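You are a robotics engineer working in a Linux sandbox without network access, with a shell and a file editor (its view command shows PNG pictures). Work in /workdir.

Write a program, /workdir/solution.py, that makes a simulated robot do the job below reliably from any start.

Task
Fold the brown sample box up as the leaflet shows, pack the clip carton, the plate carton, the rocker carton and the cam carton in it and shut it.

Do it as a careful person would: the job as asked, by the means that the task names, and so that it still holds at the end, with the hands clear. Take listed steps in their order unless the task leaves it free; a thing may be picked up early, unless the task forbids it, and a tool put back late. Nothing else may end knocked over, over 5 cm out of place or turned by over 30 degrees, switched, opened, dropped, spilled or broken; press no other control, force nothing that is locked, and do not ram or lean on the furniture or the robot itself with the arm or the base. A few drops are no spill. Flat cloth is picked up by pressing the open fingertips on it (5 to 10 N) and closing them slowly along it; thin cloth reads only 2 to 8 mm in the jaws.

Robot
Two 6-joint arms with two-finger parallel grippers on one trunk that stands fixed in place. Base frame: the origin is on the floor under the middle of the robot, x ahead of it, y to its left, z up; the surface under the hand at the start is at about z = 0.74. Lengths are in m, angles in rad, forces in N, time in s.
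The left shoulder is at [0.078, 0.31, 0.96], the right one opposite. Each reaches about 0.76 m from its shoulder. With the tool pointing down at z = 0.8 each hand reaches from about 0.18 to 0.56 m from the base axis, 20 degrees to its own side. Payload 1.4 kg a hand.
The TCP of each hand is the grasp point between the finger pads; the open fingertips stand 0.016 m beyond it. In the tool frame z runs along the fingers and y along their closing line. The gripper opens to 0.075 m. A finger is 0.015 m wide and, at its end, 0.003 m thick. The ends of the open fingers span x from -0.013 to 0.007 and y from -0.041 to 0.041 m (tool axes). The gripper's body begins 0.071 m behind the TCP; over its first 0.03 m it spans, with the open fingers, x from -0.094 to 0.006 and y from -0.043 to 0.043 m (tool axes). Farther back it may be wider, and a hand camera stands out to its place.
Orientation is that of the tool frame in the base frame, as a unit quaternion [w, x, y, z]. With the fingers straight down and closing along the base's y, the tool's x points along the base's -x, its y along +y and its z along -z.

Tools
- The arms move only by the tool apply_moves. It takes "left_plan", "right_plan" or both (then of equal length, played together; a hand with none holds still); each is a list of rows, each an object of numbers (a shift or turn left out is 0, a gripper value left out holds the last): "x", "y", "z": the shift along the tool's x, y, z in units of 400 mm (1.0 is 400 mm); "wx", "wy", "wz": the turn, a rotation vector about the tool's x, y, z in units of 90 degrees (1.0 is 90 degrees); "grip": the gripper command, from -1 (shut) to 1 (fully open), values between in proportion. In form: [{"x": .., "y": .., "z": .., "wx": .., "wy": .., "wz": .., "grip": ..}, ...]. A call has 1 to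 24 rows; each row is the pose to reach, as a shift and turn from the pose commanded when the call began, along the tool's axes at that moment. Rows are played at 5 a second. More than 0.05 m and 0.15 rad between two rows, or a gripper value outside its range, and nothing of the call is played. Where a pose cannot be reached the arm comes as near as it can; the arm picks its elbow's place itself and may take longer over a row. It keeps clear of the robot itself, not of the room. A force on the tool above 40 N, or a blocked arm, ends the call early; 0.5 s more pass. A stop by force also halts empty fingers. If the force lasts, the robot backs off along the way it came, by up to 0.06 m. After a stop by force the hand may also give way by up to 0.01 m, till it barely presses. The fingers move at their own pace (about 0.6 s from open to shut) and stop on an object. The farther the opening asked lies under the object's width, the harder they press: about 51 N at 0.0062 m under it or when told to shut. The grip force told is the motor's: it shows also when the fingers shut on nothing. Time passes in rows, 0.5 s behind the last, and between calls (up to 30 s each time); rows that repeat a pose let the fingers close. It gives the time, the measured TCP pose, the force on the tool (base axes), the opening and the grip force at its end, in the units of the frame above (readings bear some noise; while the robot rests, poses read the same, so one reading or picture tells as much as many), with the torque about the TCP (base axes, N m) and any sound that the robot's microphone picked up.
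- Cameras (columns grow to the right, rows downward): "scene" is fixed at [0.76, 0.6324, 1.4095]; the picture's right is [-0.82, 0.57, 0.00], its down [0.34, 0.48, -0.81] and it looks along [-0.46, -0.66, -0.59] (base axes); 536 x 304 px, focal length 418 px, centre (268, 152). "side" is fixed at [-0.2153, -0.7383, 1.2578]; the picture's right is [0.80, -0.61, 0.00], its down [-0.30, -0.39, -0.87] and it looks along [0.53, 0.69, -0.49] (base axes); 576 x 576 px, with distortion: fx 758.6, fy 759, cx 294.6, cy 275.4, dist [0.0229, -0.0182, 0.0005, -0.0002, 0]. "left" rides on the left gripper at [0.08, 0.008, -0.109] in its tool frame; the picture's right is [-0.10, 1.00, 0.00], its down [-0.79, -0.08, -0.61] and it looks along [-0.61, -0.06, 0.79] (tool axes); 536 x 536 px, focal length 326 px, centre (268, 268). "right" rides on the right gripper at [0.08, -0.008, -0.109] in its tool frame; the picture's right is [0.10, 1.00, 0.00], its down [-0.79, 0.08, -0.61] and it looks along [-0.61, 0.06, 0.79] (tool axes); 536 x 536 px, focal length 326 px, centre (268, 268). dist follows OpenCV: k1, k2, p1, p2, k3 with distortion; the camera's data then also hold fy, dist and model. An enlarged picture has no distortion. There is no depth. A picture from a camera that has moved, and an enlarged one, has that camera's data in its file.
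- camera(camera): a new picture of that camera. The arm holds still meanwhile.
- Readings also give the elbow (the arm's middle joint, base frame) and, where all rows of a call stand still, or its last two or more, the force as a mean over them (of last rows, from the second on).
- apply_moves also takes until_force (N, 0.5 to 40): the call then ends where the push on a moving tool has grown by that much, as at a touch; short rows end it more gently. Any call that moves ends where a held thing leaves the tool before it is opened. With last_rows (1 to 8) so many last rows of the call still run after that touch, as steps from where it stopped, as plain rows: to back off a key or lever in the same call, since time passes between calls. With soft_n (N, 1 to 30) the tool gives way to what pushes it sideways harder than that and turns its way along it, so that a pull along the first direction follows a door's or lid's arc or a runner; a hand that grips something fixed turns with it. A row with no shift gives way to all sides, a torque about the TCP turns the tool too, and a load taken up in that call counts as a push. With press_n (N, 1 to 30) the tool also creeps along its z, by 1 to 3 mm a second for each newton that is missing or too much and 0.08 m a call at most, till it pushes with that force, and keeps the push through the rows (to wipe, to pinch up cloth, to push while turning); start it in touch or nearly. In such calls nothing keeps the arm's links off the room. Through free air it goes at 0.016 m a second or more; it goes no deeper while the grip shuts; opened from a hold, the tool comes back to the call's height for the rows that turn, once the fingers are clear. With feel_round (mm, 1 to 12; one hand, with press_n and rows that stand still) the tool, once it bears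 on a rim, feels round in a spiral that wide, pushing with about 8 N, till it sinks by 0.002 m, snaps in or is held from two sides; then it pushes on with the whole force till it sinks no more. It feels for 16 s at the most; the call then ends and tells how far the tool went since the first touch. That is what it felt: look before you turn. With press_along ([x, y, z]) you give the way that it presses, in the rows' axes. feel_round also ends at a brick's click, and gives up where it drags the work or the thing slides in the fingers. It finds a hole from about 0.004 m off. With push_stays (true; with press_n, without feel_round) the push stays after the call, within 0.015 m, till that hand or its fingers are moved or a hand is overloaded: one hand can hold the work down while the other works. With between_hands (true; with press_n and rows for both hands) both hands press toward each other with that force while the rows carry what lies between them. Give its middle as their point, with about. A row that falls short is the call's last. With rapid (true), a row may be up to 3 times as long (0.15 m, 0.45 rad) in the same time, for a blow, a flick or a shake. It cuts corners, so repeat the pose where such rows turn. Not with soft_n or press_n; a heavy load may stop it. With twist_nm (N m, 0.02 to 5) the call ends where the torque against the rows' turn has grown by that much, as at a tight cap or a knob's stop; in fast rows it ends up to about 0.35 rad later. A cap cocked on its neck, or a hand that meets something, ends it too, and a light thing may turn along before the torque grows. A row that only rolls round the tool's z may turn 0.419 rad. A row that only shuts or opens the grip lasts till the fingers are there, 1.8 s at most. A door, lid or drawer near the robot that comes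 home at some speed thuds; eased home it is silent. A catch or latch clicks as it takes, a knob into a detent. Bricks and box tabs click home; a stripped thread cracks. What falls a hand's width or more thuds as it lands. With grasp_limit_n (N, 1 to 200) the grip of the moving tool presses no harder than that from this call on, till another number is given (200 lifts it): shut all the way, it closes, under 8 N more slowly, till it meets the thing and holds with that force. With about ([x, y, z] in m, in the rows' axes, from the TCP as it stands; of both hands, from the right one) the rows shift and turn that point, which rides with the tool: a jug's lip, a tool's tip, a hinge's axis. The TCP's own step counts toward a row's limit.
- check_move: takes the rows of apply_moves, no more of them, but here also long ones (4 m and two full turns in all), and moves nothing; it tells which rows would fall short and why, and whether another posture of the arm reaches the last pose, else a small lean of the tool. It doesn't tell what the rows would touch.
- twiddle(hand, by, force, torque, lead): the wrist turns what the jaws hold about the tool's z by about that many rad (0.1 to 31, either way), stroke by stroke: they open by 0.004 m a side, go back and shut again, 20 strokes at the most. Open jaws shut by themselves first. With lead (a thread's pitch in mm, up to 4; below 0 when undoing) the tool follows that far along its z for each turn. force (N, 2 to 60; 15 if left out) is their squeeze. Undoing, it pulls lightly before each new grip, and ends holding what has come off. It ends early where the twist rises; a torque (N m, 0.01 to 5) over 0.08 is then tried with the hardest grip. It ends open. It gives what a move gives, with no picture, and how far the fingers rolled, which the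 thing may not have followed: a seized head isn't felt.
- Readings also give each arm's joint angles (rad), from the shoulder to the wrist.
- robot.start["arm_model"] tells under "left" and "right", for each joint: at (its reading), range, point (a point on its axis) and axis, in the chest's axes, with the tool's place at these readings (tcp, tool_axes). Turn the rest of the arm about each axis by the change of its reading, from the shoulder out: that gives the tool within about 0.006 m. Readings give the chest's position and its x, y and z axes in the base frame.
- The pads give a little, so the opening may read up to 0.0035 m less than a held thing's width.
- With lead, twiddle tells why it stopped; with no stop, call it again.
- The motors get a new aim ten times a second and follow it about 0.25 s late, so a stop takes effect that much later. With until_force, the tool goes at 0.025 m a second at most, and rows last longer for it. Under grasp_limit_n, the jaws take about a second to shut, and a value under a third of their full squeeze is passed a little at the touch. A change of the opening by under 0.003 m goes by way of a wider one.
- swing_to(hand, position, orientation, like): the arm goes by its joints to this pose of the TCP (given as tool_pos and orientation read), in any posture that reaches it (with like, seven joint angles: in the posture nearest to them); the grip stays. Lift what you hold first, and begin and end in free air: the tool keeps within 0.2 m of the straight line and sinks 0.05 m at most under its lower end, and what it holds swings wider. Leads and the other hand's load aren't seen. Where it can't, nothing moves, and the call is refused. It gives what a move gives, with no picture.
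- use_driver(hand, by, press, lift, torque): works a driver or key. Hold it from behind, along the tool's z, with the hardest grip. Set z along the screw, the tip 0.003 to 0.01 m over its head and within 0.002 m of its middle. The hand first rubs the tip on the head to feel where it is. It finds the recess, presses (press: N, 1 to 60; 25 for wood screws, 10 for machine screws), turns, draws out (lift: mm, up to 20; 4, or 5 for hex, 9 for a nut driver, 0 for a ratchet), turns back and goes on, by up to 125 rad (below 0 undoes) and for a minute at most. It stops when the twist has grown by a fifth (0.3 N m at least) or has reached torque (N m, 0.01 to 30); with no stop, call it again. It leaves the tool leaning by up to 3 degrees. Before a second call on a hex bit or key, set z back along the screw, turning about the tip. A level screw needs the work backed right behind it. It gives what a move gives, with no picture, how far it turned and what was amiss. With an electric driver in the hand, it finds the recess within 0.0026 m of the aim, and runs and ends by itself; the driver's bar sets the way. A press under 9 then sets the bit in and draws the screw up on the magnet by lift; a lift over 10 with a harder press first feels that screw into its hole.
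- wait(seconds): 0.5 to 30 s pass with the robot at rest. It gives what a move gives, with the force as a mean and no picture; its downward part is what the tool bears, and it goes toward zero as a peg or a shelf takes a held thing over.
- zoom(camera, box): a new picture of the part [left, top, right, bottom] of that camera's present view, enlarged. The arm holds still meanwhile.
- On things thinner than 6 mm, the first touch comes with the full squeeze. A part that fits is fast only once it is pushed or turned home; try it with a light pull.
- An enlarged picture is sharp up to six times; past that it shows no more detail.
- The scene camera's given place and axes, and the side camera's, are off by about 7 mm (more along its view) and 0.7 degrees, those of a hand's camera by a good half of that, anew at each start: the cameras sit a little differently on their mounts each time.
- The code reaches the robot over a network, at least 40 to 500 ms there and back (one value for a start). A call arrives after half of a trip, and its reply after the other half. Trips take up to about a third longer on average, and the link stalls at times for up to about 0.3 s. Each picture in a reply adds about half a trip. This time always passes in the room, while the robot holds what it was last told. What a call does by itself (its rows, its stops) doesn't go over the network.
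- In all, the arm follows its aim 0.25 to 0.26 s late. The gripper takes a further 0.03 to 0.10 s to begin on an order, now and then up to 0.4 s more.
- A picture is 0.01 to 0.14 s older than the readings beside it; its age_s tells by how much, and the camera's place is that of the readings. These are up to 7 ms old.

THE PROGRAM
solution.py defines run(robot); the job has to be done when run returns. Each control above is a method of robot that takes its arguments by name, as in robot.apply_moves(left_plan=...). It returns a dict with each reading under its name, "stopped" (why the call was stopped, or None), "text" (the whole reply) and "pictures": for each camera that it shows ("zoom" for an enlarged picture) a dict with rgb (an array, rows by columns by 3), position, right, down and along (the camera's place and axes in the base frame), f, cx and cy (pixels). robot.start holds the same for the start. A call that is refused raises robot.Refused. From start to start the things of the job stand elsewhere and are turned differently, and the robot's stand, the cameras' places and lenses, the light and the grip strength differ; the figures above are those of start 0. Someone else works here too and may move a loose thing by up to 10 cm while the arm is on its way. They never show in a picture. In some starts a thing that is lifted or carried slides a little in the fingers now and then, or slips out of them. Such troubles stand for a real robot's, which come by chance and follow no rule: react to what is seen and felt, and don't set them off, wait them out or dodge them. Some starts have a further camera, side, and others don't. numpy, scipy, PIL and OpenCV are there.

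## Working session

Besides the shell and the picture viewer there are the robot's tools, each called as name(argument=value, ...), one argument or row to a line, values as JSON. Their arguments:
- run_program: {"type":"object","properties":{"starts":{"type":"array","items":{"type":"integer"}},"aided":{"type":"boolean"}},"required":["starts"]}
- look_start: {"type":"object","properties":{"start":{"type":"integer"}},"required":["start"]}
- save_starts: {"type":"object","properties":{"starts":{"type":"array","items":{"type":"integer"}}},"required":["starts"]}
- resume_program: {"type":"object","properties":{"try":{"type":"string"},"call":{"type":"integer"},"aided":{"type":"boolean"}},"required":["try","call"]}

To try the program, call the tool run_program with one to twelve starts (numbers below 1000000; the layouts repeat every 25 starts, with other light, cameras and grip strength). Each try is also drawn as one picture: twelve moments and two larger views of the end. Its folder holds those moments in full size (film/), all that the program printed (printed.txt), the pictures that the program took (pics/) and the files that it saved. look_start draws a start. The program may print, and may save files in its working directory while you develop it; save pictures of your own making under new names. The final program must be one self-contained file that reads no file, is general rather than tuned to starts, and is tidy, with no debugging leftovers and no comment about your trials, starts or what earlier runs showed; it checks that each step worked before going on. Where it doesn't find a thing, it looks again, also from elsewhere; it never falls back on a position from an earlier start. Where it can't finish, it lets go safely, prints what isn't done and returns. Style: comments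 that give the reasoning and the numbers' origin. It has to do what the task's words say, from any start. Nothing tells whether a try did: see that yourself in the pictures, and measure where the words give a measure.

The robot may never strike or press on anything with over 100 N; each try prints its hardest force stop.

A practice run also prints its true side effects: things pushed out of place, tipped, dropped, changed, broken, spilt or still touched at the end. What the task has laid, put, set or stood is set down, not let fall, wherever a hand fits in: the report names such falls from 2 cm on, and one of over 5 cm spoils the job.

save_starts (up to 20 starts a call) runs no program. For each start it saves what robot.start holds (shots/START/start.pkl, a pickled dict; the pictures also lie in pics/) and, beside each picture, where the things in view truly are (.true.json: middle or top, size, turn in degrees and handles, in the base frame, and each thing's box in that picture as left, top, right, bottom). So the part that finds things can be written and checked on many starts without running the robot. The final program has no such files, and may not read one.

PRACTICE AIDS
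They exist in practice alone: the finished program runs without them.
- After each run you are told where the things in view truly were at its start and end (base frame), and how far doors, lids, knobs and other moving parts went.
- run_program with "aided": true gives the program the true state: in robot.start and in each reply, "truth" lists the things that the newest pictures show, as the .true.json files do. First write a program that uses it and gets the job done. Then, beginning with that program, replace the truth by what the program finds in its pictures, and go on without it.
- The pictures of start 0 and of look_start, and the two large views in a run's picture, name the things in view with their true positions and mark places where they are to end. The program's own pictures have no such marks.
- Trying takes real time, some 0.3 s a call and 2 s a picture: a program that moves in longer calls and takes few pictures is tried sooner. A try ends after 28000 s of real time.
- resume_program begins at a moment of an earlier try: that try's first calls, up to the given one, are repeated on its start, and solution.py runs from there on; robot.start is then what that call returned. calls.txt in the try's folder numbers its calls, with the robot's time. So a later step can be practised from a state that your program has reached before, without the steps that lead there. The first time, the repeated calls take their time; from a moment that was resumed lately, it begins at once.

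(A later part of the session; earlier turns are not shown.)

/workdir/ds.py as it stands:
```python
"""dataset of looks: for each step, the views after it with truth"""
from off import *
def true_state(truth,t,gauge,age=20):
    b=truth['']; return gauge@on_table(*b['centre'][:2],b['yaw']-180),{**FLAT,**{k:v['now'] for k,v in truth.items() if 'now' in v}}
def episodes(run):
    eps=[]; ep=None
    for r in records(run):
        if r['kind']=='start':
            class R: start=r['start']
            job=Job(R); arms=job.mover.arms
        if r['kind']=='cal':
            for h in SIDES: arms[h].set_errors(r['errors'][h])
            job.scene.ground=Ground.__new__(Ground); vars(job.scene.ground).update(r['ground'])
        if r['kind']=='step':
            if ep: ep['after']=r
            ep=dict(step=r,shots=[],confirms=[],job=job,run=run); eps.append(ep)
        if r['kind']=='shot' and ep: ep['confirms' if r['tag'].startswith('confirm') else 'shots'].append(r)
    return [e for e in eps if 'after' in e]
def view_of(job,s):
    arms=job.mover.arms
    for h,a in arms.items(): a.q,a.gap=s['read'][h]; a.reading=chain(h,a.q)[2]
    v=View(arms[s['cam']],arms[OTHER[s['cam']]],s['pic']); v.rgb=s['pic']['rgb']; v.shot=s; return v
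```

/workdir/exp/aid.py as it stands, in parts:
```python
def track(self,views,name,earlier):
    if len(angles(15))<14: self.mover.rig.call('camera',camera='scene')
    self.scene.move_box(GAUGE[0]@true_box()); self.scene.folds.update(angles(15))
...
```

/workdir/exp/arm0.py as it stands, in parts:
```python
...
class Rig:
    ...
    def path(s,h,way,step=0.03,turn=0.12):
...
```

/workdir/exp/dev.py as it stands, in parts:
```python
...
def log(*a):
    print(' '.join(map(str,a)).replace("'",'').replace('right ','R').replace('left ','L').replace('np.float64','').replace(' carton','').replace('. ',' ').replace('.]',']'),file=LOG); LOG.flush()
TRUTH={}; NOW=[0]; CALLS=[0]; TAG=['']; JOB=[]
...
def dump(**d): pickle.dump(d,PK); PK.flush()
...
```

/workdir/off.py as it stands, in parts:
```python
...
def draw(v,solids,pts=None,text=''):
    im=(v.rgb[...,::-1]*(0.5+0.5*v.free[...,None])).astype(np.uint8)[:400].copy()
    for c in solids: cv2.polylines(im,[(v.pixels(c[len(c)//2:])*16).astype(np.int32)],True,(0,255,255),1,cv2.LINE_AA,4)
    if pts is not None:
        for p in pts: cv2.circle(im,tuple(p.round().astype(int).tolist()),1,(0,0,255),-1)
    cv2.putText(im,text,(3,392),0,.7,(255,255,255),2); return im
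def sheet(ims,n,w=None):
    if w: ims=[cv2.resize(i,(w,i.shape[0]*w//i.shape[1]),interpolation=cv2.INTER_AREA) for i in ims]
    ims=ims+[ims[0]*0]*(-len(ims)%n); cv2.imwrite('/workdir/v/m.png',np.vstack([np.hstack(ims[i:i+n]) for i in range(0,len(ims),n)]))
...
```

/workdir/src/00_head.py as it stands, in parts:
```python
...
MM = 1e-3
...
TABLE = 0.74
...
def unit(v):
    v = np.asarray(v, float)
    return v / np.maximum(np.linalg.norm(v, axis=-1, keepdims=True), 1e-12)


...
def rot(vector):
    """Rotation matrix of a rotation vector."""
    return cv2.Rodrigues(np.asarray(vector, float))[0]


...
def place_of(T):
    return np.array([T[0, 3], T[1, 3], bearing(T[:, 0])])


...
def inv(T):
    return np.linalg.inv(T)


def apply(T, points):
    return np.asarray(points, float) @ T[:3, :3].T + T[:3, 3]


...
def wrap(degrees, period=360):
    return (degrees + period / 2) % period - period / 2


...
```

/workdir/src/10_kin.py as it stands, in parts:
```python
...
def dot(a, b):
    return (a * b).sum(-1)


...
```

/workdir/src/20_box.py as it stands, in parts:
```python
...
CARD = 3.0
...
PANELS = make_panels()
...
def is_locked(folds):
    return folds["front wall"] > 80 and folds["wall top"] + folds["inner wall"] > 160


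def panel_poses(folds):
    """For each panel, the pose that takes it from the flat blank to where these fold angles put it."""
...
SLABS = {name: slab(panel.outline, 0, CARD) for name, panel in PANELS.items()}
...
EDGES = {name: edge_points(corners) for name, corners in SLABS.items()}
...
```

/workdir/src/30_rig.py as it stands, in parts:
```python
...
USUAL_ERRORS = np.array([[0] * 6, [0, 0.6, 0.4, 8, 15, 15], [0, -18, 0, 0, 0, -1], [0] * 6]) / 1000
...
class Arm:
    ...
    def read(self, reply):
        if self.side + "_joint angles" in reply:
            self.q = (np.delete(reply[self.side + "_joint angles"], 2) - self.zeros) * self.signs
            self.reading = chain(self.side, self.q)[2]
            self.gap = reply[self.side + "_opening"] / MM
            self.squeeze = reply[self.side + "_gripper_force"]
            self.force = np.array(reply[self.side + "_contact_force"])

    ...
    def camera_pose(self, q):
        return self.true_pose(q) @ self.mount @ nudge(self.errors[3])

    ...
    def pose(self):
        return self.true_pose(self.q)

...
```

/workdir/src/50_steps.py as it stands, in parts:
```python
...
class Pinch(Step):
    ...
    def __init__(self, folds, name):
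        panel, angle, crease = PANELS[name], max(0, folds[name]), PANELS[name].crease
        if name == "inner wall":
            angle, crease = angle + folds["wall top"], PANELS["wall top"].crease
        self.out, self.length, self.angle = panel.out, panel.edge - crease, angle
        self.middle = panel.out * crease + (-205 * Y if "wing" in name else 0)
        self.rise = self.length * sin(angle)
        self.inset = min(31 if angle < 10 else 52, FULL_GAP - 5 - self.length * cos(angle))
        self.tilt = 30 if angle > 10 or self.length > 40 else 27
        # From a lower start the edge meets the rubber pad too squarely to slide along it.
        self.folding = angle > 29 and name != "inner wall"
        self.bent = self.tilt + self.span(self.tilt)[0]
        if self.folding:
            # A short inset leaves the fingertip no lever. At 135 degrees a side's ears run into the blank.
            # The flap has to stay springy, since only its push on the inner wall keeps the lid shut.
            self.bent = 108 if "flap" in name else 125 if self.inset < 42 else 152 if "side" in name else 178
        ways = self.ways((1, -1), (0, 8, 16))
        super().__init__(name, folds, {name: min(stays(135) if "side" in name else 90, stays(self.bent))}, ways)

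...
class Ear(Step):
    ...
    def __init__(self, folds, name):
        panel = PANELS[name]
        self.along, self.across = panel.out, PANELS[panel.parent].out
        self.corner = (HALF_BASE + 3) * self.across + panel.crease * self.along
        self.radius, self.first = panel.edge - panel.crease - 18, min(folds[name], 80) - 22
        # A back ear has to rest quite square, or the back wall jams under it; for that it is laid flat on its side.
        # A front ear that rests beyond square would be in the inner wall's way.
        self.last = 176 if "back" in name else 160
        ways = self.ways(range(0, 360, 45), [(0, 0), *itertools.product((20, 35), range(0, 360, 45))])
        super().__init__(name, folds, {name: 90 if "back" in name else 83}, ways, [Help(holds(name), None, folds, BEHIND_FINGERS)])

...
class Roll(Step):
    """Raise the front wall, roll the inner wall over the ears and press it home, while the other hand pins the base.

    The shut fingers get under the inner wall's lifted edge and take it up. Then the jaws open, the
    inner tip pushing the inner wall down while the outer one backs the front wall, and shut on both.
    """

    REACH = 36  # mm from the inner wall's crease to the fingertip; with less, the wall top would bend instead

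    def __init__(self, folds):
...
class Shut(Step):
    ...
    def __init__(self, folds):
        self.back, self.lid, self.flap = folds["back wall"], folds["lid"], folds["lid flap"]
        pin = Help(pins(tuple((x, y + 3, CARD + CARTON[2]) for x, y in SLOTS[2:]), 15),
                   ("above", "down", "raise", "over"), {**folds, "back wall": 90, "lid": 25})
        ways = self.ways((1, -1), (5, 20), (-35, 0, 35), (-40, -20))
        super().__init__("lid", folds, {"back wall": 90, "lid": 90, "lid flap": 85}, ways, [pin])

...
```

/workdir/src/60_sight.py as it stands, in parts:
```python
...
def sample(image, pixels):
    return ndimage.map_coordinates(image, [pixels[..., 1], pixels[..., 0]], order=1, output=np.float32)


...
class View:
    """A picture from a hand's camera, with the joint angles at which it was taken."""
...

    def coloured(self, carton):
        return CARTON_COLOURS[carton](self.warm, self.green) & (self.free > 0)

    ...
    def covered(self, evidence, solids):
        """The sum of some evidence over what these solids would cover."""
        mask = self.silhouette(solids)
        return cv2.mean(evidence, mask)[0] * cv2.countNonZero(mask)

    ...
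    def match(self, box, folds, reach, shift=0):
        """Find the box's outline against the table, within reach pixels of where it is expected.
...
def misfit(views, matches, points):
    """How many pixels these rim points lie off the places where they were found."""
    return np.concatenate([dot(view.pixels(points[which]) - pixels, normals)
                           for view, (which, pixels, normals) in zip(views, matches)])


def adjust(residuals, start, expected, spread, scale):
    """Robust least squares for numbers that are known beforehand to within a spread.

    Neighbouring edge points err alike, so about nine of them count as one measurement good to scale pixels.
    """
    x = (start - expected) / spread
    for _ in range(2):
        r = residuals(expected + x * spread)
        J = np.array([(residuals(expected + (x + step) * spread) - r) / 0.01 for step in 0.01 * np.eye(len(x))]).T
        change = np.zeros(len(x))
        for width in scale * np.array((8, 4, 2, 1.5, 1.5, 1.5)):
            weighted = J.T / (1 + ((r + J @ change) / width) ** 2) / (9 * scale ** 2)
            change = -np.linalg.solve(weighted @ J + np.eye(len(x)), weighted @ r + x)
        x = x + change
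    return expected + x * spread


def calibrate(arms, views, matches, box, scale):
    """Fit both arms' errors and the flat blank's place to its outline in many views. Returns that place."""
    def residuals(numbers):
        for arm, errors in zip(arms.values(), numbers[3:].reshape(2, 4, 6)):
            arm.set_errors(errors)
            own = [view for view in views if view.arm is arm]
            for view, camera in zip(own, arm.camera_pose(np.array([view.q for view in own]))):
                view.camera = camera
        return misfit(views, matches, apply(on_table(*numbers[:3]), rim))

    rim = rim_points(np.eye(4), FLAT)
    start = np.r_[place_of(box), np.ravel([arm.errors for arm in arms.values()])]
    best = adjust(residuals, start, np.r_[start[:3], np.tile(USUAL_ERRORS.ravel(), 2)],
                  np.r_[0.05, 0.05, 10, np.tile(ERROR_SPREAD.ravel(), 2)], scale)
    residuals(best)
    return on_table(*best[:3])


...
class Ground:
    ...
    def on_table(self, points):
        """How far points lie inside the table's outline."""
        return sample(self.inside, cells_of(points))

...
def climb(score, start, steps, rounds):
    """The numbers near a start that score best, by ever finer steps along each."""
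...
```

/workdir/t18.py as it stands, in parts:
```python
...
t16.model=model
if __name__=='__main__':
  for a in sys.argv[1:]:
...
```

View /workdir/v/m.png

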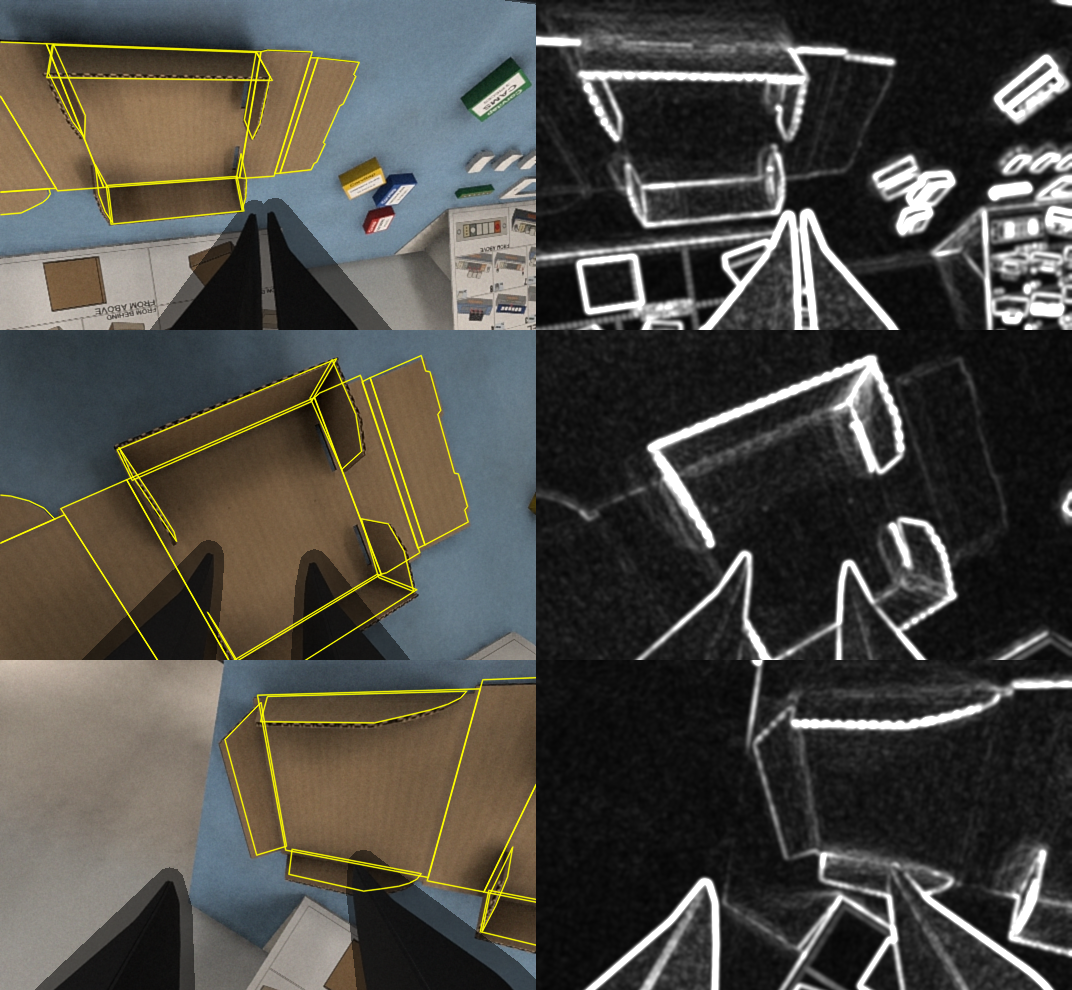

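```bash
cd /workdir && cp -r src old/src_v3 && python3 - <<'EOF'
import re
p='src/60_sight.py'; s=open(p).read()
s=s.replace('''    Neighbouring edge points err alike, so about nine of them count as one measurement good to scale pixels.
    """''','''    Neighbouring edge points err alike, so about nine of them count as one measurement good to scale pixels.
    Returns the numbers and the spread that they have afterwards.
    """''')
s=s.replace('''            change = -np.linalg.solve(weighted @ J + np.eye(len(x)), weighted @ r + x)
        x = x + change
    return expected + x * spread
''','''            covariance = inv(weighted @ J + np.eye(len(x)))
            change = -covariance @ (weighted @ r + x)
        x = x + change
    return expected + x * spread, spread * np.sqrt(np.diag(covariance))
''')
s=s.replace('''    best = adjust(residuals, start, np.r_[start[:3], np.tile(USUAL_ERRORS.ravel(), 2)],
                  np.r_[0.05''','''    best, _ = adjust(residuals, start, np.r_[start[:3], np.tile(USUAL_ERRORS.ravel(), 2)],
                     np.r_[0.05''')
s=s.replace('''    def coloured(self, carton):''','''    @functools.cached_property
    def ridges(self):
        """How sharply the light changes: above 0 at a cut edge of the card, which shows its dark flutes."""
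        steepness = np.sqrt(cv2.GaussianBlur(np.square(np.gradient(self.light)).sum(0), (0, 0), 1.8))
        return (1.5 * np.tanh((steepness / 0.08) ** 1.5 / 1.5) - 0.4) * cv2.erode(self.free, np.ones((5, 5)))

    def coloured(self, carton):''')
open(p,'w').write(s)
EOF
cat > src/62_track.py <<'EOF'


# ---------------------------------------------------------------- the box's shape, as seen

def make_panel_map():
    """Which panel lies at each millimetre of the flat blank, counted from 1."""
    numbers = np.zeros((640, 640), np.uint8)
    for i, panel in enumerate(PANELS.values()):
        cv2.fillPoly(numbers, [np.int32(panel.outline[:, ::-1].round() + 320)], i + 1)
    return numbers


PANEL_MAP = make_panel_map()


def panel_at(points):
    x, y, _ = np.moveaxis(np.clip(points / MM + 320.5, 0, 639).astype(int), -1, 0)
    return PANEL_MAP[x, y]


def cut_points(name):
    """Points along a panel's cut edges, each with one a little farther along and one a little outside."""
    here, ahead = np.moveaxis(np.mean(np.split(EDGES[name], 2), 0), 1, 0)
    out = np.cross(ahead - here, Z)
    joined = [i + 1 for i, (other, panel) in enumerate(PANELS.items()) if name == panel.parent or other == PANELS[name].parent]
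    return np.stack([here, ahead, here + out], 1)[~np.isin(panel_at(here + 2 * out), joined)]


CUTS = {name: cut_points(name) for name in PANELS}


class Shape:
    """The box in one place and state of folding, as far as cameras are concerned."""

    def __init__(self, numbers):
        self.box, self.folds = on_table(*numbers[:3]), dict(zip(PANELS, numbers[3:]))
        self.poses = self.box @ np.array(list(panel_poses(self.folds).values()))

    def placed(self, points):
        return [apply(T, own.reshape(-1, 3)) for T, own in zip(self.poses, points.values())]

    @functools.cached_property
    def cuts(self):
        return np.vstack(self.placed(CUTS)).reshape(-1, 3, 3)

    def cuts_in(self, view):
        """Which cut points face a camera with no panel in between, their pixels, and the pixels to a mm along the edge."""
        eye, (here, ahead, outside) = view.camera[:3, 3], np.moveaxis(self.cuts, 1, 0)
        which = np.flatnonzero(dot(unit(eye - here), outside - here) > 0.15 * MM)
        local = (np.vstack([eye, here[which]]) - self.poses[:, None, :3, 3]) @ self.poses[:, :3, :3] - CARD / 2 * MM * Z
        rays = local[:, :1] - local[:, 1:]
        part = -local[:, 1:, 2] / (rays[..., 2] + 1e-9)
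        met = panel_at(local[:, 1:] + part[..., None] * rays) == np.arange(1, len(PANELS) + 1)[:, None]
        which = which[~(met & (part > 0.003)).any(0)]
        pixels = view.pixels(here[which])
        return which, pixels, view.pixels(ahead[which]) - pixels

    def likeness(self, view, with_cuts=True):
        """How well the shape explains a view, in pixels of card. A cut edge counts like a strip 8 pixels wide."""
        total = view.covered(view.card, self.placed(SLABS))
        if with_cuts:
            _, pixels, along = self.cuts_in(view)
            total += 8 * 5 * sample(view.ridges, pixels) @ np.linalg.norm(along, axis=1)
        return total

    def match_cuts(self, view, reach):
        """Like View.match, for the cut edges that stand clear of the table."""
        which, pixels, along = self.cuts_in(view)
        normals, steps = unit(along)[:, ::-1] * (1, -1), np.arange(-reach - 1, reach + 1.1, 0.5)
        across = pixels[:, None] + steps[:, None] * normals[:, None]
        profiles = np.mean([sample(view.ridges, across + mm * along[:, None]) for mm in (-3, -1, 1, 3)], 0)
        distance = steps[profiles.argmax(1)]
        found = (profiles.max(1) > 0.2) & (abs(distance) <= reach) & (self.cuts[which, 0, 2] > TABLE + 0.008)
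        return which[found], (pixels + distance[:, None] * normals)[found], normals[found]


def numbers_of(box, folds):
    return np.r_[place_of(box), [folds[name] for name in PANELS]]


def refine(views, numbers, spread, reaches):
    """Fit the box's numbers to its edges, letting each camera be a little off. Returns them and their spread."""
    def residuals(values):
        shape = Shape(values[:len(numbers)])
        for view, camera, turn in zip(views, cameras, values[len(numbers):].reshape(-1, 2)):
            view.camera = camera @ pose(rot((*turn, 0)))
        return np.r_[misfit(views, rims, np.vstack(shape.placed(EDGES))[::2]), 0.7 * misfit(views, cuts, shape.cuts[:, 0])]

    cameras = [view.arm.camera_pose(view.q) for view in views]
    values = expected = np.r_[numbers, np.zeros(2 * len(views))]
    for reach in reaches:
        shape = Shape(values[:len(numbers)])
        rims = [view.match(shape.box, shape.folds, reach) for view in views]
        cuts = [shape.match_cuts(view, reach) for view in views]
        values, left = adjust(residuals, values, expected, np.r_[spread, [0.005] * 2 * len(views)], reach / 6)
        residuals(values)
    return values[:len(numbers)], left[:len(numbers)]


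def fit_shape(views, guesses, unsure):
    """The box's numbers and their spread, from some guesses at them and the panels that may stand at any angle."""
    def likeness(numbers, with_cuts=True):
        shape = Shape(numbers)
        return sum(shape.likeness(view, with_cuts) for view in views)

    def placed(numbers):
        place, _ = climb(lambda place: likeness(np.r_[place, numbers[3:]], False), numbers[:3], (0.012, 0.012, 4), 3)
        return np.r_[place, numbers[3:]]

    def scanned(numbers, name):
        step = np.eye(len(numbers))[3 + list(PANELS).index(name)]
        turns = [turn for turn in range(-120, 121, 4) if -3 < numbers @ step + turn < 122] + [0]
        return numbers + step * max(turns, key=lambda turn: likeness(numbers + turn * step) - 4 * min(abs(turn), 25))

    spread = np.r_[0.02, 0.02, 5, [8 if name in unsure else 1.5 * (guesses[0][3 + i] > 5) + 0.01 for i, name in enumerate(PANELS)]]
    numbers = max(map(placed, guesses), key=likeness)
    for reaches in ((10, 5), (5, 3)):
        for name in unsure:
            numbers = scanned(numbers, name)
        numbers, left = refine(views, placed(numbers) if reaches[0] > 5 else numbers, spread, reaches)
    return numbers, left

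EOF
cat > t32.py <<'EOF'
from ds import *
import multiprocessing as mp
def unsure_of(name,typ):
    if name in('front wall',): return ['front wall','wall top','inner wall']
    if name=='inner wall': return ['wall top']
    if name=='lid': return ['back wall','lid','lid flap']
    if 'ear' in name: return [PANELS[name].parent,name]
    return [name] if name in PANELS else []
def one(e,show=False):
    st,a=e['step'],e['after']; views=[view_of(e['job'],s) for s in e['shots']]; s=e['shots'][0]
    guesses=[numbers_of(s['box'],s['folds']),numbers_of(st['box'],st['folds'])]; t=time.time(); U=unsure_of(st['name'],st['type'])
    n,left=fit_shape(views,guesses,U); tr=numbers_of(a['box'],a['folds']); d=n-tr; d[2]=wrap(d[2]); names=list(PANELS)
    if not is_locked(a['folds']) or 1: d[5]+=d[6]*.87; d[6]=0
    bad={k:(round(tr[3+i]),round(d[3+i]),round(left[3+i],1)) for i,k in enumerate(names) if abs(d[3+i])>4}
    if show:
        sh=Shape(n); sheet([draw(v,sh.placed(SLABS),np.vstack([v.match(sh.box,sh.folds,3)[1],sh.match_cuts(v,3)[1]])) for v in views],2)
    return dict(run=e['run'],call=st['call'],name=st['name'],d=d,left=left,bad=bad,t=time.time()-t,own=[(d[3+names.index(k)],left[3+names.index(k)],tr[3+names.index(k)]) for k in U[-1:]])
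def many(run): return [one(e) for e in episodes(run) if 'carton' not in e['step']['name'] and e['shots']]
if __name__=='__main__':
  if len(sys.argv)>2: print(one([e for e in episodes(sys.argv[1]) if e['step']['call']==int(sys.argv[2])][0],True))
  else:
    R=sum(mp.Pool(2).map(many,[os.path.basename(r) for r in sorted(glob.glob('runs/'+sys.argv[1]))],1),[]); pickle.dump(R,open('v/track.pkl','wb'))
    for r in R:
        if r['bad'] or np.hypot(*r['d'][:2])>.0035 or abs(r['d'][2])>1.2: print(r['run'],r['call'],r['name'],(r['d'][:3]*(1e3,1e3,1)).round(1),(r['left'][:3]*(1e3,1e3,1)).round(1),str(r['bad']).replace('np.float64',''))
    D=np.array([r['d'] for r in R]); print(len(R),'time',np.mean([r['t'] for r in R]),'pos',np.percentile(np.hypot(D[:,0],D[:,1]),(50,90))*1e3,'yaw',np.percentile(abs(D[:,2]),(50,90)))
    for k in('side','ear','inner','wing','flap'):
        o=np.array([r['own'][0] for r in R if k in r['name']]); 
        if len(o): print(k,len(o),'err pct',np.percentile(o[:,0],(5,25,50,75,95)),'sig',np.percentile(o[:,1],(50,90)))
EOF
time python3 t32.py '058_start[12]*'
```

```text
058_start12 433 front wall [-2.  -3.8 -0.1] [0.7 0.9 0.1] {'wall top': (78, -68, (5.3))}
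058_start12 487 right lid wing [ 4.   1.4 -0.5] [0.8 0.6 0.1] {}
058_start12 501 right lid wing [3.8 2.1 0.1] [0.8 0.5 0.1] {}
058_start12 576 left lid wing [ 3.8  1.  -0.5] [0.6 0.5 0.1] {}
058_start12 601 left lid wing [ 3.6  1.9 -0.4] [0.6 0.5 0.1] {}
058_start12 626 left lid wing [ 4.  -1.8  0.5] [0.7 0.7 0.2] {}
058_start12 672 lid flap [ 3.4 -2.4 -0.3] [0.7 0.7 0.1] {'lid flap': (22, 5, (2.3))}
058_start22 86 box [3.2 3.5 0.9] [0.9 0.8 0.1] {}
058_start22 215 box [4.2 0.7 0.1] [0.7 0.8 0.1] {}
058_start22 251 box [3.5 0.1 0.6] [0.5 0.7 0.1] {}
058_start22 363 left back ear [ 3.5  0.4 -0.5] [0.7 0.8 0.1] {}
058_start22 402 right back ear [ 1.7 -1.5  0.1] [0.8 0.7 0.1] {'right back ear': (96, 4, (1.3))}
87 time 0.7738273034150573 pos [1.879 3.708] yaw [0.281 0.579]
side 31 err pct [-1.963 -1.373 -0.563  0.812  2.329] sig [0.558 1.134]
ear 13 err pct [-0.681 -0.137  0.599  1.659  2.885] sig [0.983 1.155]
inner 12 err pct [-2.469 -2.001 -1.331 -0.624 -0.106] sig [1.49  1.654]
wing 11 err pct [-1.313 -1.079 -0.642 -0.295  0.729] sig [0.898 1.082]
flap 4 err pct [-0.744  1.428  2.965  3.929  4.73 ] sig [1.804 2.302]
real	0m37.326s
user	1m10.446s
sys	0m0.841s
```

```bash
cd /workdir && python3 t32.py '058_start[569]'; python3 t32.py '055_*'; python3 t32.py 058_start12 433
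```

```text
058_start6 363 right front ear [1.1 3.5 0.3] [0.5 0.5 0.1] {}
058_start9 77 right side [ 4.2 -0.2 -0.4] [0.6 0.4 0.1] {'right side': (24, -4, (0.5))}
058_start9 91 right side [ 3.4  1.3 -0.2] [0.6 0.4 0.1] {}
058_start9 124 right side [ 3.2  1.5 -0.5] [0.6 0.4 0.1] {}
058_start9 161 left side [2.6 3.9 0.1] [0.7 0.6 0.1] {}
058_start9 426 inner wall [ 0.3 -1.9 -0. ] [0.6 0.9 0.1] {'left side': (79, 4, (0.4))}
57 time 0.787314586472093 pos [2.245 3.407] yaw [0.295 0.617]
side 34 err pct [-2.901 -1.659 -0.677 -0.018  1.898] sig [0.521 1.091]
ear 11 err pct [-1.402 -0.834 -0.591  1.257  1.942] sig [0.948 1.22 ]
inner 9 err pct [-3.193 -2.788 -2.094 -1.408 -0.231] sig [1.476 1.578]
055_start11 348 front wall [-0.   0.2 -0.4] [0.5 0.6 0.1] {'front wall': (43, -5, (2.0)), 'wall top': (5, 8, (5.5)), 'left front ear': (82, 18, (1.5)), 'right front ear': (80, 6, (1.4))}
055_start11 415 right front ear [ 0.3 -1.3 -0.6] [0.7 0.7 0.1] {'wall top': (2, 13, (0.0)), 'left front ear': (99, -18, (1.2))}
055_start11 475 box [ 2.2 -3.2 -0.6] [0.6 0.7 0.1] {}
055_start11 491 box [ 0.7 -3.6  0.5] [0.6 0.7 0.1] {}
055_start22 92 box [31.3  7.5  1.2] [1.7 1.  0.3] {}
055_start22 143 right side [4.5 2.3 0.3] [1.  0.6 0.1] {}
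055_start22 334 box [1.2 3.6 0.1] [0.6 0.5 0.1] {}
055_start5 85 right side [ 0.5 -3.2 -0.6] [0.8 0.7 0.1] {'right side': (25, -4, (0.7))}
055_start5 180 left side [ 0.4 -1.7  0.5] [0.8 0.5 0.1] {'left side': (45, 5, (1.4))}
055_start5 233 left back ear [-0.  -3.5 -0.3] [0.8 0.6 0.1] {}
055_start5 292 right back ear [ 1.9 -3.3  0.7] [0.5 0.6 0.1] {}
72 time 0.781241751379437 pos [1.678 3.475] yaw [0.297 0.598]
side 38 err pct [-2.415 -1.466 -0.419  1.303  3.026] sig [0.682 1.084]
ear 16 err pct [-1.484 -0.539  0.473  0.871  1.656] sig [0.873 1.211]
inner 3 err pct [-2.441 -2.118 -1.716 -1.712 -1.709] sig [1.467 1.472]
{'run': '058_start12', 'call': 433, 'name': 'front wall', 'd': array([ -0.002,  -0.004,  -0.125,  -0.   ,  -1.302, -68.004,   0.   ,  -0.1  ,   0.1  ,   0.   ,  -0.554,   0.4  ,  -0.855,   0.   ,  -0.131,   0.4  ,  -0.309,   0.   ]), 'left': array([0.001, 0.001, 0.123, 0.01 , 1.089, 5.251, 5.574, 0.01 , 0.01 , 0.01 , 0.453, 1.51 , 1.262, 0.01 , 0.441, 1.51 , 1.249, 0.01 ]), 'bad': {'wall top': (78, -68, np.float64(5.3))}, 't': 1.0828285217285156, 'own': [(np.float64(0.0), np.float64(5.5744880529295076), np.float64(101.1))]}
```

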